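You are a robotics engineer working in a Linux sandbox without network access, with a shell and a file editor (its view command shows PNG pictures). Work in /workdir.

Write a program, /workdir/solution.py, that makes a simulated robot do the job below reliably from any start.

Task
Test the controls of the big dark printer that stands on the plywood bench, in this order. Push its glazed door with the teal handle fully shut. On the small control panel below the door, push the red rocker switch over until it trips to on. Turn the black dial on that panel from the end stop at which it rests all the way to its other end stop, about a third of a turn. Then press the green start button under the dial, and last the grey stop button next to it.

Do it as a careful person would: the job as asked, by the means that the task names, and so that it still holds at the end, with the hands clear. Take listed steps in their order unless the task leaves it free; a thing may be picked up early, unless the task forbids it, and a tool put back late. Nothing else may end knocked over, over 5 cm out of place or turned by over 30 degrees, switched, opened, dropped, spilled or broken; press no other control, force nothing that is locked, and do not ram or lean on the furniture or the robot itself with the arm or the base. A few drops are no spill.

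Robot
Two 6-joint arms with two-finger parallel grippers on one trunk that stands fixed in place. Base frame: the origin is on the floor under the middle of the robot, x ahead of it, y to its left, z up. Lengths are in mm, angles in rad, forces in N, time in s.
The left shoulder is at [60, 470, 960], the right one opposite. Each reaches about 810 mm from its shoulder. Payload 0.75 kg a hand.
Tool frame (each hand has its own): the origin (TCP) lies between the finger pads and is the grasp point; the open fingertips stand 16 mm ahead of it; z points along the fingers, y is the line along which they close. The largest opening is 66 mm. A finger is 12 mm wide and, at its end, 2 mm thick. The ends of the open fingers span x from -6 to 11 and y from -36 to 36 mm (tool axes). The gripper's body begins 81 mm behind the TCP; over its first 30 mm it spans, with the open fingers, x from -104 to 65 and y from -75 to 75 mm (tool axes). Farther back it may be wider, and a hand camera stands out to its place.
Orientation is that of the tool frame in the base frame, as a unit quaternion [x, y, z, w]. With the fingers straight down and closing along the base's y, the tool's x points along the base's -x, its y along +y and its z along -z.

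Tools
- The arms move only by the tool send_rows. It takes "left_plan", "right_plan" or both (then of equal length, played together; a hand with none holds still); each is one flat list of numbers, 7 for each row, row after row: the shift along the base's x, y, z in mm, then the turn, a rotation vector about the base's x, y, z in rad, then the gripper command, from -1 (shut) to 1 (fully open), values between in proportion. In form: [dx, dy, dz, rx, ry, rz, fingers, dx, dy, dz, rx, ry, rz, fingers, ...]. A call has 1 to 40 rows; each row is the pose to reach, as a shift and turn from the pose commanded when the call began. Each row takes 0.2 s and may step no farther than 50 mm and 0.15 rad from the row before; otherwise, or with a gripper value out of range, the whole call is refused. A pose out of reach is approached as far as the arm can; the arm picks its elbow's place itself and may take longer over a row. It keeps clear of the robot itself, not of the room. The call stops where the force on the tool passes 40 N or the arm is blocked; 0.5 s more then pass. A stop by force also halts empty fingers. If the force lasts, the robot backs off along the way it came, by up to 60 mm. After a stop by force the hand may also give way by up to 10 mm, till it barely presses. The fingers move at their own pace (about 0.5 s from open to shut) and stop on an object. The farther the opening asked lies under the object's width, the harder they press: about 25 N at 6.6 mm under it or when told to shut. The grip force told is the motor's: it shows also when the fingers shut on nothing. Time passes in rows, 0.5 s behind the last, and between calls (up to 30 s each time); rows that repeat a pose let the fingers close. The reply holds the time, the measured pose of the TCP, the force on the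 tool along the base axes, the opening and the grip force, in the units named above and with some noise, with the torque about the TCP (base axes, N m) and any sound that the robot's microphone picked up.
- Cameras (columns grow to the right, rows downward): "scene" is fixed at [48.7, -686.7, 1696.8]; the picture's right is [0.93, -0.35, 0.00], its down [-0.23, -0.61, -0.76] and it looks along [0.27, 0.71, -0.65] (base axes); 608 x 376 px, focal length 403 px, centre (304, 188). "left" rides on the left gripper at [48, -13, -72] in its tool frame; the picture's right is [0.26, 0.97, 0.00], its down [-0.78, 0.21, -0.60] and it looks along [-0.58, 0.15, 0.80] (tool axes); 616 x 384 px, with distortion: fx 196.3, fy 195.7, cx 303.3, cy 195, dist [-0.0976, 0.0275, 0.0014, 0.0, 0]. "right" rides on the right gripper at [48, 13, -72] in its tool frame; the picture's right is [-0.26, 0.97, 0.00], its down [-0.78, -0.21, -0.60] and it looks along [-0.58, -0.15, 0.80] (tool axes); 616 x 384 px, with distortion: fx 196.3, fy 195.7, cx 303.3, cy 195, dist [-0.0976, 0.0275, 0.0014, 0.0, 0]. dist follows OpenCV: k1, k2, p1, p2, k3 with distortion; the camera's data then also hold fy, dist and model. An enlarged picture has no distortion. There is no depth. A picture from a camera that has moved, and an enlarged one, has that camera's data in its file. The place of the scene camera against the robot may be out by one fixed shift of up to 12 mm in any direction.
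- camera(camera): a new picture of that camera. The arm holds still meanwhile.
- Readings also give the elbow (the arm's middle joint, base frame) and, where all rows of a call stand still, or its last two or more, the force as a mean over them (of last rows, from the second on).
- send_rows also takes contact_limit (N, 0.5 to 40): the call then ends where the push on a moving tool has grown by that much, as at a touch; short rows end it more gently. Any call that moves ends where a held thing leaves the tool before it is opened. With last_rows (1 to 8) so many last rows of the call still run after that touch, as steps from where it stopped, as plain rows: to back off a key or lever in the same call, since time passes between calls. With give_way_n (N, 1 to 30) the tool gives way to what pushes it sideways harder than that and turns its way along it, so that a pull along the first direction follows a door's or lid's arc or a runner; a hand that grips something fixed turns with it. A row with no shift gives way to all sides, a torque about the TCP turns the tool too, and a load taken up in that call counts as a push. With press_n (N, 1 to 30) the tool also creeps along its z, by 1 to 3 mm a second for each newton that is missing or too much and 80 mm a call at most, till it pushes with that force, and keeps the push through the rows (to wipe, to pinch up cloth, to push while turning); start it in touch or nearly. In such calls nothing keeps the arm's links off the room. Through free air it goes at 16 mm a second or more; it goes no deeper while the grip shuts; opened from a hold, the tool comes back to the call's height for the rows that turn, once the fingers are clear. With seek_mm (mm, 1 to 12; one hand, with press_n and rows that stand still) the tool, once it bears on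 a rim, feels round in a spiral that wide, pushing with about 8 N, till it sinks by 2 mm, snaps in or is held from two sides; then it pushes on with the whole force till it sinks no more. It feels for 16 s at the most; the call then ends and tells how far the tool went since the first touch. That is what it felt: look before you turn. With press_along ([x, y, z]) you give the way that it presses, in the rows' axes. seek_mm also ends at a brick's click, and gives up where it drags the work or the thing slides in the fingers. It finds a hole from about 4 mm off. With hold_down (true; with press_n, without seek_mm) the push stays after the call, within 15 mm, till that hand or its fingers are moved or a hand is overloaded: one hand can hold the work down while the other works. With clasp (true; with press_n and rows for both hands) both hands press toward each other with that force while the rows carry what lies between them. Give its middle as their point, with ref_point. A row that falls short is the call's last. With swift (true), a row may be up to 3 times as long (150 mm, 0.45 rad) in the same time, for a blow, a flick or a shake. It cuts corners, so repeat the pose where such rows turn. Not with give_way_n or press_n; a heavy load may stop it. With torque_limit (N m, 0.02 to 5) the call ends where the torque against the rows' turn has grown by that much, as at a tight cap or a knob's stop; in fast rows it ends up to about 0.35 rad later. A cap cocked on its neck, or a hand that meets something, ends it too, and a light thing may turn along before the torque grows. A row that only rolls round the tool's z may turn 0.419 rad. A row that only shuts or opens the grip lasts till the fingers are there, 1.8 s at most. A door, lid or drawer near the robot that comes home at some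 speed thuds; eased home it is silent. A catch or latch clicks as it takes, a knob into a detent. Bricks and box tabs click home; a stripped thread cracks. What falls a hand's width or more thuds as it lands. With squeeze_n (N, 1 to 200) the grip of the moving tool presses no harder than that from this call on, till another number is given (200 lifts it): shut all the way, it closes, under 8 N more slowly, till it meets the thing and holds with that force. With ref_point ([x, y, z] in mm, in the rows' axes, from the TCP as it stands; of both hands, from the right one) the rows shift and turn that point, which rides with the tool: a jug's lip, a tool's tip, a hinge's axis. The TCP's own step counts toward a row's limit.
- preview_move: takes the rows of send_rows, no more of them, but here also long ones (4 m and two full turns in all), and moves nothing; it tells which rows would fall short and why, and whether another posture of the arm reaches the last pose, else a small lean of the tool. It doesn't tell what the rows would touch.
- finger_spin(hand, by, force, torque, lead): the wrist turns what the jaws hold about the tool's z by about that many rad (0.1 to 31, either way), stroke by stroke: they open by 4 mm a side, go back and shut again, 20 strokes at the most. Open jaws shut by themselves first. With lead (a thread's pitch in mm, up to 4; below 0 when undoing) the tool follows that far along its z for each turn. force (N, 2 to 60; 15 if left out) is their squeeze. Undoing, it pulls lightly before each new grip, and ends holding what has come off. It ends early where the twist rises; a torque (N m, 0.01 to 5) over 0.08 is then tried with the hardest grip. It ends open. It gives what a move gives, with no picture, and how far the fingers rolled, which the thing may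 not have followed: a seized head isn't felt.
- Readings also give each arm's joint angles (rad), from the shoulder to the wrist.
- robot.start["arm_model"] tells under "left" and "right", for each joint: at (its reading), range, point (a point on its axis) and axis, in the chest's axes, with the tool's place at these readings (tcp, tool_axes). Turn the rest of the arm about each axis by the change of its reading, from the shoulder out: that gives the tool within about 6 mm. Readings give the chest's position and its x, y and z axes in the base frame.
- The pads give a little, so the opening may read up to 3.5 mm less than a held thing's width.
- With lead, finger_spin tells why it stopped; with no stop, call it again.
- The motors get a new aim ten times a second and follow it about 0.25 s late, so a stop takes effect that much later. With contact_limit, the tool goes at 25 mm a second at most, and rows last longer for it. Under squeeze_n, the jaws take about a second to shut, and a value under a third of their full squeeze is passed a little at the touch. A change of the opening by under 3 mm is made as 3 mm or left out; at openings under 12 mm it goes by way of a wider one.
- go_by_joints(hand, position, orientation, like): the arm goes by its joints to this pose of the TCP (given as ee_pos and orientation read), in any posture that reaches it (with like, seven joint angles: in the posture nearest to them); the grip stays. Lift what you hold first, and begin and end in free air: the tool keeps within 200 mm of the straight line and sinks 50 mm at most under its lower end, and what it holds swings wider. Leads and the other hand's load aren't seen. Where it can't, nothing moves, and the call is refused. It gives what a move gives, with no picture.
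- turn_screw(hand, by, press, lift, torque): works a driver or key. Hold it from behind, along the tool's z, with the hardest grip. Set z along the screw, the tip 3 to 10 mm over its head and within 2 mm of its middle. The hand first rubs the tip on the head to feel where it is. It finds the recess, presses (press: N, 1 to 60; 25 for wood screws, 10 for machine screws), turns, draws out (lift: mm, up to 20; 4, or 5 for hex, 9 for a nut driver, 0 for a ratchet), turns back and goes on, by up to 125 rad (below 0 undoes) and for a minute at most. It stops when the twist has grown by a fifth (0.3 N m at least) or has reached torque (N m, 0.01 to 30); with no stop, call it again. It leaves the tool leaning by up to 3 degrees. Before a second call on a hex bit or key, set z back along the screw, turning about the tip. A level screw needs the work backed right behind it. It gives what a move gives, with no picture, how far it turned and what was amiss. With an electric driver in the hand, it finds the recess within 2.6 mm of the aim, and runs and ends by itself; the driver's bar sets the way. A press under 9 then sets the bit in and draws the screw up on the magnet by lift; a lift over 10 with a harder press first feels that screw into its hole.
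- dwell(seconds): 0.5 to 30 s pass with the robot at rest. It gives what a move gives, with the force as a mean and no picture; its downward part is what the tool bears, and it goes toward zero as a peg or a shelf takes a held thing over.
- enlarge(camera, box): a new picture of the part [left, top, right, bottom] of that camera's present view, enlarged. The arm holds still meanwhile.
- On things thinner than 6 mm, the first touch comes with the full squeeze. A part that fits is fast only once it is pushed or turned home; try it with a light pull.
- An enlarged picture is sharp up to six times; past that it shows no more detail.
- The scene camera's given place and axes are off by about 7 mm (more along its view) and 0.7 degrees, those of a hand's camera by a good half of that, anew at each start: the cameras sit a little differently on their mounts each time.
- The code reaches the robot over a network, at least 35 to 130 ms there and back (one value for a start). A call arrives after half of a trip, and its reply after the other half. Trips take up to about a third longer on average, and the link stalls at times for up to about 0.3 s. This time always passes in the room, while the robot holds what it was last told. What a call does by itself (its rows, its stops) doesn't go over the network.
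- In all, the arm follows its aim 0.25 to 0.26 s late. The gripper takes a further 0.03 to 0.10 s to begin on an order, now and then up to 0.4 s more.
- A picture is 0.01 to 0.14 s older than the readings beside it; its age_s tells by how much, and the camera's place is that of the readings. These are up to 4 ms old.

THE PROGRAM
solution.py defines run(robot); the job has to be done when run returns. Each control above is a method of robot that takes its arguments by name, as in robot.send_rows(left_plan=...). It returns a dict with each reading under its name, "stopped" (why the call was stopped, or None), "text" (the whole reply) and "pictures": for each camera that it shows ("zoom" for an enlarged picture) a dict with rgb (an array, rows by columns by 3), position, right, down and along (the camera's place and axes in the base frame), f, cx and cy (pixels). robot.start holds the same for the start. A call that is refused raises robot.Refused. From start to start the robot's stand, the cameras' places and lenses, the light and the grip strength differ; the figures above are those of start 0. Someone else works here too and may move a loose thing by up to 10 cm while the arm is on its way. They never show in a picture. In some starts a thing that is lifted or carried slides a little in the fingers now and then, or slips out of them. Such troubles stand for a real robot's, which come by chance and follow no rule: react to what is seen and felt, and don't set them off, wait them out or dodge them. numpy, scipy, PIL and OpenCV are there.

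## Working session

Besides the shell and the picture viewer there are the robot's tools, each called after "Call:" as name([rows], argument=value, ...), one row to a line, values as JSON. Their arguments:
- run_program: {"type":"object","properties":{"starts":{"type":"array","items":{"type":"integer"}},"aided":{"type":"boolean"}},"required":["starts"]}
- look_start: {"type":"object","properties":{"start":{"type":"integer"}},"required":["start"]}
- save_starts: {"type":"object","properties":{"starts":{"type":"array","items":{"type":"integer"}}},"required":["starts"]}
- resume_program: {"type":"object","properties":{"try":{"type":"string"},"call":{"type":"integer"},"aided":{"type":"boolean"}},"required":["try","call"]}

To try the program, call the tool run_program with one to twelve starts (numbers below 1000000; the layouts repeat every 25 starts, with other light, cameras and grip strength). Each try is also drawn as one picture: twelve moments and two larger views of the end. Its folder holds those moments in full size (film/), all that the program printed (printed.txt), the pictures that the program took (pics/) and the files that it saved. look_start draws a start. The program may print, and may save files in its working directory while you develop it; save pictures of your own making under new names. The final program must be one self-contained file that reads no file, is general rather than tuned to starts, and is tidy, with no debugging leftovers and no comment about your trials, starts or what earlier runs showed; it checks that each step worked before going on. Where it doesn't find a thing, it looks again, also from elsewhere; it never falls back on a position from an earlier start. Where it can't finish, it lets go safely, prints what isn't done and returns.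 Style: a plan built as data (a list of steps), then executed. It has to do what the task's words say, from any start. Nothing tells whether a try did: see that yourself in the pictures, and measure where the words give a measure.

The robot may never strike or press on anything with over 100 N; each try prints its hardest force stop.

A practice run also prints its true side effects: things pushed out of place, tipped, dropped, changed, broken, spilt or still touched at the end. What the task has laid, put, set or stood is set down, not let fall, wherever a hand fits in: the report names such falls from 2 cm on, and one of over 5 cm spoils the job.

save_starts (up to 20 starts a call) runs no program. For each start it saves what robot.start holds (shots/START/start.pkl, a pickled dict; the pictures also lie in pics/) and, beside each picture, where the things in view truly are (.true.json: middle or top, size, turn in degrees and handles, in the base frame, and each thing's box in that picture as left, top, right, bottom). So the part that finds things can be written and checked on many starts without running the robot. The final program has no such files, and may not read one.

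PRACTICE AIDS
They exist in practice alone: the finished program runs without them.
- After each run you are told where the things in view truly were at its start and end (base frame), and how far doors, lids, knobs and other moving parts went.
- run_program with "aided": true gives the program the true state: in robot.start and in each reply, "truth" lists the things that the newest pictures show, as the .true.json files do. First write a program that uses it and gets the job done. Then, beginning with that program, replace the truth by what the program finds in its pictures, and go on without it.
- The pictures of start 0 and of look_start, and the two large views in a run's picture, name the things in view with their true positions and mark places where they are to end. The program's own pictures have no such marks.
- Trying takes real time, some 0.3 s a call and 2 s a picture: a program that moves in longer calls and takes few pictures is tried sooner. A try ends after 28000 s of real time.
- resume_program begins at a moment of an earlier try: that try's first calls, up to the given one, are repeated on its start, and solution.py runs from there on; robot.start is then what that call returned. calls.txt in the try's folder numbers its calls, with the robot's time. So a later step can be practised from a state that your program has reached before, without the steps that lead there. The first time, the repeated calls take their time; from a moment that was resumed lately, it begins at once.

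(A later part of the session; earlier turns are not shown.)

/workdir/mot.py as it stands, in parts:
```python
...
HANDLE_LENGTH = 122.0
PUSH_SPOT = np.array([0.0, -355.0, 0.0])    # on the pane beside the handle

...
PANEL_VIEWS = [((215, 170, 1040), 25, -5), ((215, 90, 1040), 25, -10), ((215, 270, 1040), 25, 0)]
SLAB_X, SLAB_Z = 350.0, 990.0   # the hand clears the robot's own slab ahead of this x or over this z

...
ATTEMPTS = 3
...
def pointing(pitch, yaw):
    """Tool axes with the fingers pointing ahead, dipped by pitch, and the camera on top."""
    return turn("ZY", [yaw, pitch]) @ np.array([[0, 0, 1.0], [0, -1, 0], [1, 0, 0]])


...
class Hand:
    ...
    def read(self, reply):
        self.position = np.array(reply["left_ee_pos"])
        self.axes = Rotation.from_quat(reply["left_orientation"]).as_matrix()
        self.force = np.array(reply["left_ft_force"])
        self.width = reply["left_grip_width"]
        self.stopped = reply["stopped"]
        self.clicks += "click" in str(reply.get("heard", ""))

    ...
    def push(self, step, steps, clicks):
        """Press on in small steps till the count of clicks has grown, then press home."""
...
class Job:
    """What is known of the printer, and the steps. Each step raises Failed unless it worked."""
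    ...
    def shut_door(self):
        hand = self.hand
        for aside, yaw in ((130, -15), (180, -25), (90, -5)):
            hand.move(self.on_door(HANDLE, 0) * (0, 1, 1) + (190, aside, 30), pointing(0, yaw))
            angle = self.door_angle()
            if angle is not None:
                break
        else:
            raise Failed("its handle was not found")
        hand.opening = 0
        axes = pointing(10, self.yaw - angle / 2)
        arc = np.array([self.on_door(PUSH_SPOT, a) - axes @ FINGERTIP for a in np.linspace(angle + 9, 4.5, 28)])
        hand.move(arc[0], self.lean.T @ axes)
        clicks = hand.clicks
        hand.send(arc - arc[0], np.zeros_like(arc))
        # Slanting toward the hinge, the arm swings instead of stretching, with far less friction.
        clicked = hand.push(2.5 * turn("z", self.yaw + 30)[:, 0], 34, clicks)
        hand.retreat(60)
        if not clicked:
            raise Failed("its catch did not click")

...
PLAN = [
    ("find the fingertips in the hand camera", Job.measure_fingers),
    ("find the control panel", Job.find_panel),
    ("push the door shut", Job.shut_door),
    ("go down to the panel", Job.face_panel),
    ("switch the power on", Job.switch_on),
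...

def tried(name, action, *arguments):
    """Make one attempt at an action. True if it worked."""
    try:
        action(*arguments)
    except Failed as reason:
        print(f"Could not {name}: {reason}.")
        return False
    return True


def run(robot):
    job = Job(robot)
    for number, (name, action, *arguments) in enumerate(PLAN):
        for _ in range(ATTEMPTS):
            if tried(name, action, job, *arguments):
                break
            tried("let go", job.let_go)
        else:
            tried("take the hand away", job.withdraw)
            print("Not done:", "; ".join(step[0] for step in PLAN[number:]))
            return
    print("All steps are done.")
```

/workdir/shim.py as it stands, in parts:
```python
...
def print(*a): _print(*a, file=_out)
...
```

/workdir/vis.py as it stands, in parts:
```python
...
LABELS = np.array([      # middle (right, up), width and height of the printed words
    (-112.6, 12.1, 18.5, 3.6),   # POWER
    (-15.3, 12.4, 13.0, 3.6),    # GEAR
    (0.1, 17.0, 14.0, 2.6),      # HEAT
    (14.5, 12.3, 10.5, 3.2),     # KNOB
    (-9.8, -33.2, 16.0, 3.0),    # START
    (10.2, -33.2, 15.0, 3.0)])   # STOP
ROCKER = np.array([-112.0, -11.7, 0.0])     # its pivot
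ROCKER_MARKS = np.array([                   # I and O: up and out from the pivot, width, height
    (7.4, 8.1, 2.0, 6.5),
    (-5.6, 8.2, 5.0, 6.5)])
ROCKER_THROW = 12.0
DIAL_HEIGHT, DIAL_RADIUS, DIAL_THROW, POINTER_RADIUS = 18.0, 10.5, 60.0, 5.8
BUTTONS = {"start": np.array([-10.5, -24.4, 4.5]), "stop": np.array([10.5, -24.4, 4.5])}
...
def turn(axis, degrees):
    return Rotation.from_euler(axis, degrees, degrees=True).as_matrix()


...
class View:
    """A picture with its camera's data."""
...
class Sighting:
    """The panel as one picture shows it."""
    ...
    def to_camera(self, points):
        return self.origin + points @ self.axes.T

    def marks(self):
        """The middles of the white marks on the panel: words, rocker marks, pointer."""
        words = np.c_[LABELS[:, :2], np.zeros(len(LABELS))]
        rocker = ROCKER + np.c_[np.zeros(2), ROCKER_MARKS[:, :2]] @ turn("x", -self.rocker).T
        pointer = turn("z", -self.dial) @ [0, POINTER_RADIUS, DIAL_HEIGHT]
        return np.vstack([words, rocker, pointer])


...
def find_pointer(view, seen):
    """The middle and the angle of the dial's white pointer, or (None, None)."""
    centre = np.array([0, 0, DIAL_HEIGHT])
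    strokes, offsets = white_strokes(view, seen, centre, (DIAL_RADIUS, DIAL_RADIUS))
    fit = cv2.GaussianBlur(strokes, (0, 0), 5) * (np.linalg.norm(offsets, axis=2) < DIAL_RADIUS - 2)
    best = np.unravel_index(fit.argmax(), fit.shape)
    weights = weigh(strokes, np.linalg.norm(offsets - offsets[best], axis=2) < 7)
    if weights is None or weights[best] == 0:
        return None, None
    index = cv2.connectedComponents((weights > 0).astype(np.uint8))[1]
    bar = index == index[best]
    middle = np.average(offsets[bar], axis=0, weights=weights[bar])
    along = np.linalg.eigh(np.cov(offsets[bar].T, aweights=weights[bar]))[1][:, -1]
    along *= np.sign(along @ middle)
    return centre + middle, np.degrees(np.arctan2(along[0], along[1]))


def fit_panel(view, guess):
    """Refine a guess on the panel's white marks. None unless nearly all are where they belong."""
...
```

```bash
cd /workdir && cat > refine.py <<'E'
import pickle, glob, sys, numpy as np
DBG={}
exec(open('vis.py').read())
np.set_printoptions(precision=2, suppress=True, linewidth=200)
rows=[]
for f in sorted(glob.glob(sys.argv[1])):
    log=pickle.load(open(f,'rb'))
    for e in log:
        if e[4] is None: continue
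        o,a,r,d,used,good,rays=e[4]
        s=Sighting(o,a,r,d)
        m=s.marks()
        R=np.full((9,3),np.nan); R[used]=rays
        cam=(-o)@a   # camera in panel frame
        dirs=R@a
        t=(m[:,2]-cam[2])/dirs[:,2]
        hit=cam+dirs*t[:,None]
        rows.append((f,e[0],cam,r,d,hit-m,good))
for f,n,cam,r,d,dm,good in rows:
    print(f[5:18],n,cam.round(0),'%.1f %.1f'%(r,d),' '.join('(%5.2f %5.2f)'%(x[0],x[1]) for x in dm))
D=np.array([r[5] for r in rows if r[2][2]<250])
print(np.nanmedian(D,axis=0)); print(np.nanstd(D,axis=0))
E
python refine.py 'runs/014*/log.pkl'
```

```text
014_start0/lo 9 [-76. 168. 395.] -10.7 -60.6 (-0.40 -0.08) ( 0.47  0.08) (-0.42 -0.13) ( 0.16  0.02) ( 0.00  0.06) (-0.08 -0.10) ( 0.10 -0.02) ( 0.07  0.08) (-0.05  0.08)
014_start0/lo 39 [-26.  27. 160.] -11.2 -60.0 (-0.26 -0.03) ( 0.27  0.06) (-0.35 -0.14) ( 0.21 -0.00) ( 0.12 -0.04) (-0.20 -0.03) ( 0.06  0.03) ( 0.12  0.00) (-0.13  0.18)
014_start0/lo 46 [-125.   29.  148.] -11.6 -59.6 (-0.04  0.03) (-0.27  0.10) (-0.07 -0.33) ( 0.08  0.02) (-0.21  0.11) ( 0.51  0.14) ( 0.08  0.02) (-0.03 -0.04) ( 0.28  0.01)
014_start0/lo 69 [-15.  27. 142.] 9.9 -59.9 ( 0.08  0.09) ( 0.11  0.06) (-0.37 -0.08) ( 0.27 -0.00) ( 0.40  0.05) (-0.44 -0.02) ( 0.12  0.05) (-0.26 -0.24) (-0.11 -0.00)
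014_start0/lo 85 [-14.  31. 143.] 9.5 60.4 ( 0.03  0.07) ( 0.29  0.08) (-0.26 -0.03) ( 0.35 -0.00) ( 0.14  0.05) (-0.17 -0.01) ( 0.14  0.05) (-0.25 -0.26) (-0.59 -0.09)
014_start0/lo 88 [-24.  30. 143.] 9.6 60.2 (-0.03  0.08) ( 0.24  0.11) (-0.19 -0.06) ( 0.34  0.04) ( 0.13 -0.01) (-0.22 -0.02) ( 0.19  0.08) (-0.18 -0.28) (-0.60 -0.08)
014_start0/lo 109 [ -2.  30. 141.] 10.2 60.4 (-0.11  0.13) ( 0.26  0.02) (-0.51 -0.06) ( 0.39 -0.12) ( 0.63  0.10) (-0.20  0.01) ( 0.23  0.01) (-0.14 -0.18) (-0.70 -0.01)
014_start0/lo 130 [-14.  28. 143.] 9.8 60.8 (-0.05  0.13) ( 0.18  0.05) (-0.44 -0.09) ( 0.18 -0.07) ( 0.27  0.08) (-0.08 -0.02) ( 0.18  0.05) (-0.17 -0.23) (-0.78 -0.13)
014_start1/lo 9 [-128.  180.  365.] -10.8 -59.9 ( 0.29 -0.14) ( 0.17  0.08) (-0.26 -0.05) ( 0.17  0.06) ( 0.20 -0.05) (-0.55 -0.07) (-0.11 -0.01) (-0.13  0.06) (-0.07  0.03)
014_start1/lo 38 [-26.  29. 166.] -11.5 -59.7 (-0.01  0.02) ( 0.07  0.05) (-0.37 -0.16) ( 0.20 -0.01) ( 0.18  0.03) (-0.11  0.01) (-0.03  0.04) ( 0.02 -0.05) (-0.07  0.03)
014_start1/lo 45 [-128.   32.  159.] -11.5 -59.6 ( 0.37 -0.00) (-0.02  0.03) (-0.05 -0.19) ( 0.05  0.04) (-0.00  0.01) (-0.04  0.06) (-0.10  0.03) (-0.21 -0.06) ( 0.08  0.10)
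014_start1/lo 69 [-15.  28. 154.] 10.0 -59.6 (-0.13  0.12) ( 0.17  0.04) (-0.50 -0.15) ( 0.20 -0.04) ( 0.20  0.06) (-0.16 -0.04) ( 0.27  0.01) (-0.12 -0.16) (-0.16  0.11)
014_start1/lo 85 [-13.  32. 154.] 10.2 59.8 (-0.15  0.14) ( 0.18  0.04) (-0.33 -0.14) ( 0.31 -0.06) ( 0.17  0.06) (-0.08 -0.01) ( 0.25  0.04) (-0.12 -0.19) (-0.57  0.10)
014_start1/lo 88 [-26.  30. 156.] 10.1 60.3 (-0.13  0.11) ( 0.19  0.05) (-0.27 -0.15) ( 0.21 -0.04) ( 0.10  0.07) (-0.02 -0.02) ( 0.20  0.07) (-0.09 -0.20) (-0.60 -0.01)
014_start1/lo 110 [ -3.  33. 154.] 10.8 60.3 (-0.14  0.22) ( 0.14 -0.04) (-0.53 -0.17) ( 0.11 -0.18) ( 0.14  0.10) ( 0.10  0.01) ( 0.20  0.00) (-0.14 -0.14) (-0.63  0.07)
014_start1/lo 133 [-15.  31. 155.] 10.1 59.8 (-0.16  0.13) ( 0.24  0.06) (-0.33 -0.13) ( 0.31 -0.03) ( 0.19  0.05) (-0.13 -0.03) ( 0.26  0.05) (-0.11 -0.19) (-0.54  0.07)
014_start2/lo 9 [-188.  148.  436.] -11.4 -59.9 ( 0.25 -0.05) (-0.06  0.07) (-0.55 -0.10) ( 0.25 -0.01) ( 0.25  0.04) (-0.16 -0.02) (-0.02  0.02) (-0.21 -0.02) ( 0.04 -0.01)
014_start2/lo 40 [ -5.  23. 170.] -11.3 -59.8 (-0.05  0.02) ( 0.14 -0.04) (-0.65 -0.15) ( 0.16 -0.12) ( 0.18  0.07) (-0.05  0.01) (-0.02  0.03) ( 0.01 -0.03) (-0.14  0.08)
014_start2/lo 47 [-123.   31.  141.] -11.8 -59.9 ( 0.37  0.01) ( 0.01  0.05) (-0.09 -0.21) (-0.00  0.04) (-0.38  0.09) ( 0.66  0.12) (-0.07  0.04) (-0.20 -0.09) ( 0.15  0.09)
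014_start2/lo 69 [-13.  21. 141.] 9.6 -59.6 ( 0.02  0.09) ( 0.14  0.05) (-0.46 -0.11) ( 0.25 -0.04) ( 0.13  0.06) (-0.14  0.00) ( 0.17  0.04) (-0.26 -0.24) (-0.12  0.03)
014_start2/lo 85 [-11.  26. 144.] 9.7 60.1 (-0.03  0.11) ( 0.22  0.05) (-0.39 -0.07) ( 0.52 -0.03) ( 0.32  0.08) (-0.17 -0.00) ( 0.19  0.04) (-0.22 -0.23) (-0.55 -0.03)
014_start2/lo 88 [-22.  25. 143.] 9.7 60.3 (-0.09  0.12) ( 0.14  0.07) (-0.26 -0.12) ( 0.34 -0.02) ( 0.30  0.06) (-0.13 -0.01) ( 0.21  0.07) (-0.15 -0.24) (-0.59 -0.03)
014_start2/lo 109 [ -2.  24. 143.] 9.2 60.6 ( 0.18  0.07) ( 0.18  0.00) (-0.77 -0.06) ( 0.18 -0.09) ( 0.33  0.09) (-0.09  0.04) ( 0.03  0.05) (-0.43 -0.25) (-0.71 -0.19)
014_start2/lo 128 [-11.  27. 143.] 9.9 60.2 (-0.02  0.13) ( 0.10  0.01) (-0.38 -0.13) ( 0.30 -0.08) ( 0.20  0.11) (-0.05  0.00) ( 0.15  0.05) (-0.21 -0.23) (-0.68 -0.06)
[[-0.04  0.09  0.  ]
 [ 0.17  0.05  0.  ]
 [-0.37 -0.13  0.  ]
 [ 0.21 -0.03  0.  ]
 [ 0.18  0.06  0.  ]
 [-0.11 -0.    0.  ]
 [ 0.17  0.04  0.  ]
 [-0.15 -0.19 -0.  ]
 [-0.55  0.01  0.  ]]
[[0.16 0.06 0.  ]
 [0.12 0.04 0.  ]
 [0.18 0.06 0.  ]
 [0.12 0.06 0.  ]
 [0.2  0.04 0.  ]
 [0.23 0.04 0.  ]
 [0.11 0.02 0.  ]
 [0.12 0.09 0.  ]
 [0.32 0.09 0.  ]]
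```

```bash
cd /workdir && cat > ba.py <<'E'
import pickle, glob, sys, numpy as np
DBG={}
exec(open('vis.py').read())
np.set_printoptions(precision=2, suppress=True, linewidth=200)
obs=[]
for f in sorted(glob.glob(sys.argv[1])):
    for e in pickle.load(open(f,'rb')):
        if e[4] is not None: obs.append(e[4])
L0=LABELS.copy(); M0=ROCKER_MARKS.copy(); P0=POINTER_RADIUS; K0=ROCKER.copy()
def res(x):
    global POINTER_RADIUS
    LABELS[:,:2]=L0[:,:2]+x[:12].reshape(6,2)
    ROCKER_MARKS[:,:2]=M0[:,:2]+x[12:16].reshape(2,2)
    POINTER_RADIUS=P0+x[16]
    out=[0.02*x[:17]]
    for i,(o,a,r,d,used,good,rays) in enumerate(obs):
        p=x[17+6*i:23+6*i]
        s=Sighting(o+p[:3],Rotation.from_rotvec(p[3:],degrees=True).as_matrix()@a,12*np.sign(r),d)
        out.append(np.cross(s.to_camera(s.marks()[used]),rays).ravel())
    return np.concatenate(out)
x=least_squares(res,np.zeros(17+6*len(obs)),loss='soft_l1',f_scale=0.3).x
r=res(x)
print(LABELS,ROCKER_MARKS,POINTER_RADIUS,np.std(r[17:]),np.abs(r[17:]).max())
print(x[17:].reshape(-1,6))
E
python ba.py 'runs/014*/log.pkl'
```

```text
[[-112.53   11.11   18.5     3.6 ]
 [ -14.89   12.17   13.      3.6 ]
 [  -0.02   16.74   14.      2.6 ]
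 [  15.11   12.23   10.5     3.2 ]
 [  -8.96  -33.54   16.      3.  ]
 [  10.83  -33.45   15.      3.  ]] [[ 6.09  7.55  2.    6.5 ]
 [-7.2   7.54  5.    6.5 ]] 5.454514454378604 0.07932410165882248 0.5648710413069722
[[-0.34 -0.79  1.15  0.03 -0.55  0.16]
 [-0.31 -0.47  0.27 -0.05 -0.51  0.23]
 [ 0.13 -0.4   0.4   0.06 -0.34  0.28]
 [-0.35 -0.44  0.26  0.12 -0.36  0.33]
 [-0.27 -0.41  0.25  0.2  -0.41  0.3 ]
 [-0.25 -0.36  0.16  0.28 -0.32  0.35]
 [-0.31 -0.43  0.25  0.18 -0.37  0.33]
 [-0.35 -0.38  0.16  0.22 -0.27  0.38]
 [-0.21 -0.72  1.36  0.03 -0.88  0.03]
 [-0.31 -0.47  0.28 -0.   -0.47  0.25]
 [ 0.13 -0.41  0.47  0.12 -0.42  0.27]
 [-0.38 -0.48  0.32  0.03 -0.34  0.34]
 [-0.27 -0.52  0.46  0.02 -0.52  0.26]
 [-0.25 -0.46  0.36  0.15 -0.43  0.31]
 [-0.4  -0.58  0.57 -0.06 -0.55  0.27]
 [-0.26 -0.53  0.48  0.04 -0.54  0.25]
 [ 0.28 -1.03  1.66 -0.03 -0.51  0.14]
 [-0.43 -0.63  0.45 -0.23 -0.6   0.16]
 [ 0.12 -0.38  0.38  0.05 -0.35  0.27]
 [-0.36 -0.45  0.21  0.08 -0.34  0.32]
 [-0.24 -0.39  0.17  0.22 -0.36  0.32]
 [-0.24 -0.41  0.21  0.22 -0.36  0.32]
 [-0.42 -0.49  0.31  0.15 -0.38  0.27]
 [-0.33 -0.41  0.2   0.18 -0.34  0.35]]
```

```bash
cd /workdir && cp vis.py vis_014.py && cp mot.py mot_014.py && python - <<'E'
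s=open('vis.py').read()
for a,b in [("(-112.6, 12.1, 18.5, 3.6)","(-112.5, 11.7, 18.5, 3.6)"),("(-15.3, 12.4, 13.0, 3.6)","(-14.8, 12.2, 13.0, 3.6)"),("(0.1, 17.0, 14.0, 2.6)","(0.0, 16.8, 14.0, 2.6)"),("(14.5, 12.3, 10.5, 3.2)","(15.1, 12.2, 10.5, 3.2)"),("(-9.8, -33.2, 16.0, 3.0)","(-9.2, -33.5, 16.0, 3.0)"),("(10.2, -33.2, 15.0, 3.0)","(10.6, -33.5, 15.0, 3.0)"),("(7.4, 8.1, 2.0, 6.5)","(6.7, 7.6, 2.0, 6.5)"),("(-5.6, 8.2, 5.0, 6.5)","(-6.6, 7.6, 5.0, 6.5)"),("18.0, 10.5, 60.0, 5.8","18.0, 10.5, 60.0, 5.5")]:
    assert a in s; s=s.replace(a,b)
open('vis.py','w').write(s)
E
cat > refit.py <<'E'
import pickle, glob, sys, numpy as np
DBG={}
exec(open('vis.py').read())
np.set_printoptions(precision=2, suppress=True, linewidth=200)
for f in sorted(glob.glob(sys.argv[1])):
    for e in pickle.load(open(f,'rb')):
        if e[4] is None or len(e[4])<7: continue
        o,a,r,d,used,good,rays=e[4]
        v=View(e[2]['zoom'])
        s=fit_panel(v,Sighting(o,a,12*np.sign(r),d))
        print(f[5:18],e[0],None if s is None else ((s.origin-o)@a, '%.1f %.1f'%(s.rocker,s.dial)),DBG.get('miss'))
E
python refit.py 'runs/014*/log.pkl'
```

```text
014_start0/lo 9 (array([-0.15, -0.2 , -0.93]), '-11.5 -59.9') [0.43 0.16 0.06 0.1  0.2  0.16 0.13 0.11 0.01]
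014_start0/lo 39 (array([-0.33,  0.1 , -0.56]), '-11.3 -60.1') [0.12 0.06 0.12 0.06 0.1  0.16 0.04 0.11 0.09]
014_start0/lo 46 (array([ 0.03,  0.1 , -0.49]), '-11.4 -59.9') [0.18 0.4  0.36 0.1  0.21 0.57 0.12 0.09 0.28]
014_start0/lo 69 (array([-0.34,  0.12, -0.36]), '11.7 -60.0') [0.18 0.12 0.05 0.04 0.28 0.09 0.06 0.13 0.06]
014_start0/lo 85 (array([-0.29,  0.16, -0.1 ]), '11.4 60.2') [0.13 0.07 0.08 0.06 0.04 0.05 0.03 0.12 0.06]
014_start0/lo 88 (array([-0.3 ,  0.14, -0.18]), '11.3 60.1') [0.08 0.11 0.2  0.05 0.12 0.09 0.04 0.1  0.02]
014_start0/lo 109 (array([-0.33,  0.14, -0.21]), '12.2 60.2') [0.07 0.07 0.21 0.17 0.46 0.05 0.07 0.09 0.13]
014_start0/lo 130 (array([-0.39,  0.09, -0.33]), '11.4 60.6') [0.16 0.07 0.01 0.04 0.13 0.04 0.04 0.15 0.11]
014_start1/lo 9 (array([-0.02, -0.39, -1.17]), '-11.5 -60.1') [0.2  0.09 0.16 0.05 0.12 0.22 0.11 0.07 0.1 ]
014_start1/lo 38 (array([-0.33,  0.1 , -0.51]), '-11.3 -59.9') [0.14 0.13 0.13 0.02 0.05 0.05 0.1  0.09 0.01]
014_start1/lo 45 (array([ 0.06,  0.1 , -0.5 ]), '-11.7 -59.9') [0.16 0.23 0.32 0.13 0.09 0.09 0.05 0.1  0.15]
014_start1/lo 69 (array([-0.35,  0.13, -0.38]), '12.3 -59.8') [0.09 0.07 0.11 0.08 0.14 0.07 0.07 0.04 0.07]
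014_start1/lo 85 (array([-0.29,  0.11, -0.43]), '12.2 59.8') [0.08 0.1  0.11 0.08 0.03 0.04 0.08 0.02 0.08]
014_start1/lo 88 (array([-0.28,  0.11, -0.36]), '12.1 60.1') [0.01 0.1  0.15 0.07 0.08 0.11 0.02 0.03 0.02]
014_start1/lo 110 (array([-0.4 ,  0.03, -0.66]), '12.5 60.2') [0.11 0.04 0.14 0.15 0.11 0.3  0.08 0.06 0.05]
014_start1/lo 133 (array([-0.26,  0.08, -0.53]), '12.0 59.8') [0.04 0.09 0.09 0.04 0.02 0.03 0.07 0.02 0.05]
014_start2/lo 9 (array([ 0.31, -0.38, -1.68]), '-11.8 -60.0') [0.1  0.25 0.09 0.1  0.12 0.06 0.   0.1  0.13]
014_start2/lo 40 (array([-0.42,  0.1 , -0.6 ]), '-10.7 -59.9') [0.1  0.05 0.17 0.12 0.16 0.27 0.14 0.15 0.05]
014_start2/lo 47 (array([ 0.02,  0.08, -0.48]), '-12.0 -60.1') [0.19 0.19 0.27 0.15 0.38 0.73 0.05 0.09 0.21]
014_start2/lo 69 (array([-0.37,  0.13, -0.39]), '11.7 -59.9') [0.07 0.09 0.07 0.08 0.06 0.04 0.02 0.08 0.04]
014_start2/lo 85 (array([-0.28,  0.15, -0.2 ]), '11.8 59.9') [0.07 0.09 0.04 0.17 0.12 0.11 0.03 0.09 0.04]
014_start2/lo 88 (array([-0.28,  0.14, -0.24]), '11.8 60.1') [0.02 0.15 0.13 0.04 0.11 0.06 0.02 0.05 0.04]
014_start2/lo 109 (array([-0.43,  0.12, -0.26]), '11.7 60.5') [0.39 0.04 0.23 0.09 0.28 0.08 0.13 0.17 0.12]
014_start2/lo 128 (array([-0.33,  0.15, -0.17]), '12.0 60.0') [0.11 0.12 0.08 0.11 0.14 0.11 0.05 0.1  0.08]
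```

```bash
cd /workdir && for s in 2 1 0; do echo == $s; awk '/STEP push the door/,/STEP go down/' runs/014_start$s/debug.txt | cut -c1-170; done
```

```text
== 2
STEP push the door shut
  #10 t 18.7 p [191.2, 49.3, 1145.3] F [3.9, 14.1, -3.2] w 66.0 0.1 j6 -1.241  
  #11 truth {'door': 25.0, 'power switch': -12.0, 'file dial': -60.0, 'start button': -0.0, 'stop button': -0.0}
HANDLE (array([ 381.37,  -25.51, 1122.63]), 1762, np.float64(22.75), np.float64(7.367216654610928))
  #12 t 21.5 p [357.4, 38.3, 1114.7] F [-5.5, 15.0, -3.7] w 0.0 16.2 j6 -1.326  
  #13 t 27.7 p [512.4, -26.6, 1110.9] F [-13.9, 21.2, -4.0] w 0.0 16.7 j6 -1.672  
  #14 t 28.8 p [514.3, -26.5, 1111.0] F [-10.8, 16.1, -2.2] w 0.0 16.6 j6 -1.676  
  #15 t 29.8 p [517.3, -25.9, 1110.1] F [-9.9, 13.5, -1.5] w 0.0 16.2 j6 -1.677  
  #16 t 30.8 p [519.4, -24.4, 1110.3] F [-9.2, 12.6, -0.9] w 0.0 17.0 j6 -1.677  
  #17 t 31.8 p [521.5, -23.3, 1110.1] F [-14.3, 19.8, -4.2] w 0.0 16.5 j6 -1.681  
  #18 t 32.9 p [524.0, -22.1, 1110.2] F [-8.3, 11.0, 0.8] w 0.0 17.2 j6 -1.681  
  #19 t 33.9 p [525.2, -21.3, 1110.1] F [-11.1, 14.2, -2.9] w 0.0 17.0 j6 -1.682  
  #20 t 34.9 p [527.7, -20.5, 1110.8] F [-9.0, 11.7, -0.7] w 0.0 17.3 j6 -1.693  
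  #21 t 36.0 p [529.4, -19.4, 1111.1] F [-11.3, 16.3, -2.4] w 0.0 17.0 j6 -1.693  
  #22 t 37.0 p [531.1, -18.6, 1111.3] F [-10.0, 13.0, -0.5] w 0.0 17.1 j6 -1.691  
  #23 t 38.0 p [532.9, -17.4, 1111.2] F [-12.1, 15.2, -2.7] w 0.0 16.9 j6 -1.693  
  #24 t 39.0 p [534.8, -16.8, 1111.2] F [-15.5, 18.7, -4.5] w 0.0 16.7 j6 -1.7  
  #25 t 40.1 p [535.6, -16.9, 1111.4] F [-14.9, 17.2, -2.5] w 0.0 17.0 j6 -1.7  
  #26 t 41.1 p [536.9, -16.9, 1111.1] F [-19.8, 21.6, -3.0] w 0.0 16.7 j6 -1.705  
  #27 t 42.1 p [537.9, -16.8, 1111.0] F [-21.1, 23.2, -4.2] w 0.0 16.7 j6 -1.709  
  #28 t 43.1 p [538.6, -16.8, 1111.1] F [-22.4, 22.7, -3.9] w 0.0 16.7 j6 -1.714  
  #29 t 44.2 p [539.6, -16.9, 1110.9] F [-24.3, 22.7, -4.2] w 0.0 16.2 j6 -1.717  
  #30 t 45.2 p [540.2, -16.9, 1111.1] F [-24.3, 22.1, -4.1] w 0.0 16.5 j6 -1.719  
  #31 t 46.3 p [541.4, -16.8, 1111.1] F [-27.9, 26.1, -4.6] w 0.0 16.6 j6 -1.724  
  #32 t 47.3 p [548.6, -16.6, 1110.9] F [-24.6, 19.0, -3.6] w 0.0 17.1 j6 -1.74 click 
  #33 t 48.4 p [549.9, -16.3, 1110.7] F [-24.9, 20.2, -3.7] w 0.0 17.2 j6 -1.744  
  #34 t 49.5 p [550.5, -16.4, 1110.8] F [-25.9, 19.8, -3.2] w 0.0 16.6 j6 -1.747  
  #35 t 50.5 p [551.4, -16.6, 1110.6] F [-29.3, 20.5, -3.6] w 0.0 17.2 j6 -1.756  
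PUSH True
  #36 t 51.8 p [550.3, -16.8, 1106.8] F [-2.4, 3.5, 1.8] w 0.0 17.0 j6 -1.792  
  #37 t 53.4 p [498.5, -4.6, 1094.7] F [14.0, -19.3, 0.1] w 0.0 17.0 j6 -1.641  
STEP done; lag [0. 0. 0.] [0. 0. 0.] slack [0. 0. 0.] [0. 0. 0.]
STEP go down to the panel
== 1
STEP push the door shut
  #10 t 17.1 p [189.3, 148.4, 1135.5] F [1.1, -1.8, -8.7] w 66.0 0.0 j6 -1.176  
  #11 truth {'door': 25.0, 'power switch': -12.0, 'file dial': -60.0, 'start button': -0.0, 'stop button': -0.0}
HANDLE (array([ 313.3 ,   54.73, 1116.54]), 2347, np.float64(23.0), np.float64(0.9448552892157881))
  #12 t 19.1 p [284.3, 120.3, 1112.2] F [-3.4, 12.6, -3.0] w 0.0 20.7 j6 -1.241  
  #13 t 25.2 p [447.2, 75.6, 1108.9] F [-8.4, 13.4, -2.4] w 0.0 20.8 j6 -1.361  
  #14 t 26.2 p [449.8, 76.6, 1108.8] F [-6.9, 10.0, -2.0] w 0.0 20.3 j6 -1.363  
  #15 t 27.1 p [451.8, 77.3, 1109.1] F [-6.5, 8.0, -1.5] w 0.0 19.9 j6 -1.363  
  #16 t 28.1 p [454.2, 78.4, 1109.4] F [-5.3, 6.9, -0.2] w 0.0 20.1 j6 -1.363  
  #17 t 29.0 p [456.1, 79.3, 1109.3] F [-6.9, 6.5, -0.9] w 0.0 20.3 j6 -1.363  
  #18 t 29.9 p [458.2, 80.0, 1109.4] F [-4.5, 2.7, 1.9] w 0.0 21.0 j6 -1.363  
  #19 t 30.9 p [459.2, 80.1, 1109.3] F [-7.2, 4.2, 0.0] w 0.0 20.6 j6 -1.363  
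  #20 t 31.8 p [460.0, 80.0, 1109.3] F [-8.5, 3.4, 1.0] w 0.0 20.5 j6 -1.363  
  #21 t 32.8 p [460.9, 80.0, 1109.5] F [-7.3, 0.1, 2.5] w 0.0 20.5 j6 -1.363  
  #22 t 33.7 p [462.2, 80.0, 1109.1] F [-8.7, -1.7, 1.7] w 0.0 20.6 j6 -1.363  
  #23 t 34.6 p [462.9, 80.0, 1109.3] F [-7.3, -6.5, 3.8] w 0.0 20.4 j6 -1.363  
  #24 t 35.6 p [463.7, 79.9, 1109.3] F [-8.9, -4.5, 3.2] w 0.0 20.8 j6 -1.363  
  #25 t 36.5 p [464.9, 79.7, 1109.0] F [-10.4, -6.3, 3.1] w 0.0 21.1 j6 -1.363  
  #26 t 37.5 p [466.2, 79.9, 1109.2] F [-10.7, -2.0, 2.6] w 0.0 20.0 j6 -1.363  
  #27 t 38.4 p [467.5, 80.0, 1109.4] F [-8.9, -7.3, 2.6] w 0.0 20.5 j6 -1.363  
  #28 t 39.3 p [468.6, 80.1, 1109.2] F [-10.8, -3.7, 1.4] w 0.0 20.2 j6 -1.363  
  #29 t 40.3 p [470.1, 80.3, 1109.2] F [-11.8, -5.1, 2.2] w 0.0 20.8 j6 -1.363  
  #30 t 41.3 p [471.6, 80.2, 1109.2] F [-8.7, -9.7, 1.8] w 0.0 20.8 j6 -1.363 click 
  #31 t 42.2 p [472.6, 80.3, 1109.2] F [-9.9, -7.7, 1.8] w 0.0 20.7 j6 -1.363  
  #32 t 43.1 p [473.3, 80.6, 1109.1] F [-12.7, -7.4, 2.0] w 0.0 20.9 j6 -1.363  
  #33 t 44.1 p [474.4, 80.6, 1109.0] F [-13.0, -8.4, 3.2] w 0.0 20.3 j6 -1.363  
PUSH True
  #34 t 45.2 p [473.5, 82.1, 1103.8] F [-5.1, 6.9, -0.9] w 0.0 20.1 j6 -1.403  
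  #35 t 46.6 p [419.6, 88.4, 1105.3] F [9.6, -15.2, -0.1] w 0.0 20.5 j6 -1.393  
STEP done; lag [0. 0. 0.] [0. 0. 0.] slack [0. 0. 0.] [0. 0. 0.]
STEP go down to the panel
== 0
STEP push the door shut
  #10 t 19.4 p [188.4, 193.0, 1138.4] F [-1.1, -13.4, 0.5] w 65.9 0.0 j6 -1.178  
  #11 truth {'door': 25.0, 'power switch': -12.0, 'file dial': -60.0, 'start button': -0.0, 'stop button': -0.0}
HANDLE (array([ 351.75,   97.59, 1112.05]), 1909, np.float64(23.0), np.float64(4.9275730646391755))
  #12 t 21.9 p [324.7, 167.0, 1110.2] F [-5.2, 10.0, -2.8] w 0.0 19.4 j6 -1.159  
  #13 t 28.1 p [486.7, 121.5, 1108.1] F [-9.0, 10.2, -1.6] w 0.0 19.6 j6 -1.213  
  #14 t 29.0 p [488.7, 122.3, 1107.8] F [-8.8, 9.7, -0.4] w 0.0 19.5 j6 -1.213  
  #15 t 30.0 p [491.1, 123.6, 1107.8] F [-6.9, 7.9, -0.6] w 0.0 19.5 j6 -1.213  
  #16 t 30.9 p [493.6, 125.0, 1107.7] F [-9.1, 7.8, 0.4] w 0.0 19.1 j6 -1.213  
  #17 t 31.9 p [495.0, 126.2, 1107.8] F [-9.3, 8.4, -0.7] w 0.0 19.6 j6 -1.213  
  #18 t 32.9 p [498.0, 127.2, 1107.5] F [-9.8, 8.4, -0.9] w 0.0 19.7 j6 -1.213  
  #19 t 33.8 p [500.0, 128.6, 1107.7] F [-11.3, 11.2, -1.0] w 0.0 19.1 j6 -1.213  
  #20 t 34.8 p [501.9, 130.1, 1108.1] F [-8.5, 7.0, -0.1] w 0.0 19.5 j6 -1.213  
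  #21 t 35.8 p [503.0, 130.4, 1108.2] F [-9.6, 8.9, -0.8] w 0.0 18.9 j6 -1.213  
  #22 t 36.7 p [504.1, 130.4, 1108.1] F [-10.8, 6.5, -0.1] w 0.0 19.8 j6 -1.213  
  #23 t 37.7 p [505.2, 130.6, 1107.9] F [-12.2, 7.2, -1.5] w 0.0 19.7 j6 -1.211  
  #24 t 38.6 p [506.1, 130.4, 1108.1] F [-15.8, 7.9, -0.1] w 0.0 19.9 j6 -1.211  
  #25 t 39.6 p [506.6, 130.4, 1108.2] F [-17.4, 8.1, -0.2] w 0.0 19.2 j6 -1.211  
  #26 t 40.6 p [507.4, 130.6, 1108.2] F [-17.4, 7.4, -0.4] w 0.0 19.8 j6 -1.21  
  #27 t 41.5 p [508.6, 130.6, 1108.2] F [-20.9, 9.1, -1.3] w 0.0 19.7 j6 -1.21  
  #28 t 42.5 p [510.1, 130.5, 1108.2] F [-19.5, 7.3, -0.6] w 0.0 19.7 j6 -1.208  
  #29 t 43.4 p [511.4, 130.7, 1108.2] F [-17.7, 6.1, -0.6] w 0.0 20.1 j6 -1.208  
  #30 t 44.4 p [513.7, 130.9, 1108.1] F [-19.1, 6.7, -0.8] w 0.0 19.5 j6 -1.208  
  #31 t 45.4 p [515.3, 131.3, 1108.2] F [-17.7, 4.5, -0.3] w 0.0 19.5 j6 -1.208 click 
  #32 t 46.3 p [516.7, 132.1, 1108.1] F [-17.7, 4.4, -0.3] w 0.0 19.7 j6 -1.208  
  #33 t 47.3 p [517.9, 131.9, 1108.3] F [-21.5, 5.5, -1.3] w 0.0 20.0 j6 -1.208  
  #34 t 48.2 p [518.4, 131.8, 1108.2] F [-24.5, 4.7, -0.9] w 0.0 20.3 j6 -1.206  
PUSH True
  #35 t 49.4 p [517.4, 131.2, 1104.8] F [-3.0, 1.7, 1.5] w 0.0 19.5 j6 -1.234  
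  #36 t 51.0 p [463.2, 139.2, 1102.9] F [11.2, -11.5, -1.7] w 0.0 19.6 j6 -1.236  
STEP done; lag [0. 0. 0.] [0. 0. 0.] slack [0. 0. 0.] [0. 0. 0.]
STEP go down to the panel
```

```bash
cd /workdir && for s in 2 22 23 27; do echo == $s; grep -v fit runs/013_start$s/debug.txt | tail -32 | cut -c1-150; done; cat runs/013_start2/solution.py | grep -n "def shut_door" -A32
```

```text
== 2
== 22
== 23
== 27
459:    def shut_door(self):
460-        hand = self.hand
461-        for aside, yaw in ((130, -15), (180, -25), (90, -5)):
462-            hand.move(self.on_door(HANDLE, 0) * (0, 1, 1) + (190, aside, 30), pointing(0, yaw))
463-            angle = self.door_angle()
464-            if angle is not None:
465-                break
466-        else:
467-            raise Failed("the door's handle was not found")
468-        hand.opening = 0
469-        axes = pointing(10, self.yaw - angle / 2)
470-        arc = np.array([self.on_door(PUSH_SPOT, a) - axes @ FINGERTIP for a in np.linspace(angle + 9, 5.5, 25)])
471-        hand.move(arc[0], self.lean.T @ axes)
472-        hand.send(arc[1:] - arc[0])
473-        way = turn("z", self.yaw)[:, 0]
474-        shut = hand.push(way, 2.0, 55, 35)
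475-        hand.shift(-70 * way)
476-        return shut
477-
478-    def face_panel(self):
479-        self.hand.move(self.on_door(HANDLE, 0) + (-150, 110, -60), pointing(10, -5))
480-        for height in (140, 115):
481-            self.go((-50, -14), height)
482-        found = self.locate()
483-        self.go((-50, -14), 90)
484-        self.hand.measure_slack()
485-        return found
486-
487-    def switch_on(self):
488-        self.survey(ROCKER_SPOT)
489-        self.poke(ROCKER_SPOT, 22)
490-        self.survey(DIAL_SPOT)
491-        return self.seen.rocker > 0grep: runs/013_start2/debug.txt: No such file or directory
grep: runs/013_start22/debug.txt: No such file or directory
grep: runs/013_start23/debug.txt: No such file or directory
grep: runs/013_start27/debug.txt: No such file or directory
```

```bash
cd /workdir && python - <<'E'
s=open('mot.py').read()
def rep(a,b):
    global s
    assert s.count(a)==1,a
    s=s.replace(a,b)
rep("PUSH_SPOT = np.array([0.0, -355.0, 0.0])    # on the pane beside the handle",
    "PUSH_SPOT = np.array([0.0, -340.0, 0.0])    # on the pane beside the handle")
rep("SLAB_X, SLAB_Z = 350.0, 990.0","SLAB_X, SLAB_Z = 365.0, 990.0")
rep("""        axes = pointing(10, self.yaw - angle / 2)
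""","""        axes = pointing(10, self.yaw - 28)
""")
rep("""        # Slanting toward the hinge, the arm swings instead of stretching, with far less friction.
        clicked = hand.push(2.5 * turn("z", self.yaw + 30)[:, 0], 34, clicks)
""","""        # Slanting toward the hinge, the arm swings instead of stretching, with far less friction.
        clicked = hand.push(2.5 * turn("z", self.yaw + 35)[:, 0], 36, clicks)
""")
rep('''def tried(name, action, *arguments):
    """Make one attempt at an action. True if it worked."""
    try:
        action(*arguments)
    except Failed as reason:
''','''def tried(job, name, action, *arguments):
    """Make one attempt at a step. True if it worked."""
    try:
        action(job, *arguments)
    except (Failed, job.hand.robot.Refused) as reason:
''')
rep('''    for number, (name, action, *arguments) in enumerate(PLAN):
        for _ in range(ATTEMPTS):
            if tried(name, action, job, *arguments):
                break
            tried("let go", job.let_go)
        else:
            tried("take the hand away", job.withdraw)
            print("Not done:", "; ".join(step[0] for step in PLAN[number:]))
''','''    for number, step in enumerate(PLAN):
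        for _ in range(ATTEMPTS):
            if tried(job, *step):
                break
            tried(job, "let go", Job.let_go)
        else:
            tried(job, *PLAN[-1])
            print("Not done:", "; ".join(name for name, *_ in PLAN[number:-1] or PLAN[-1:]))
''')
open('mot.py','w').write(s)
s=open('vis.py').read()
rep("""    bar = index == index[best]
""","""    bar = index == index[best]
    if bar.sum() < 20:
        return None, None
""")
open('vis.py','w').write(s)
E
cat vis.py mot.py shim.py > solution.py && python -c "import solution" && echo ok
```

```text
ok
```

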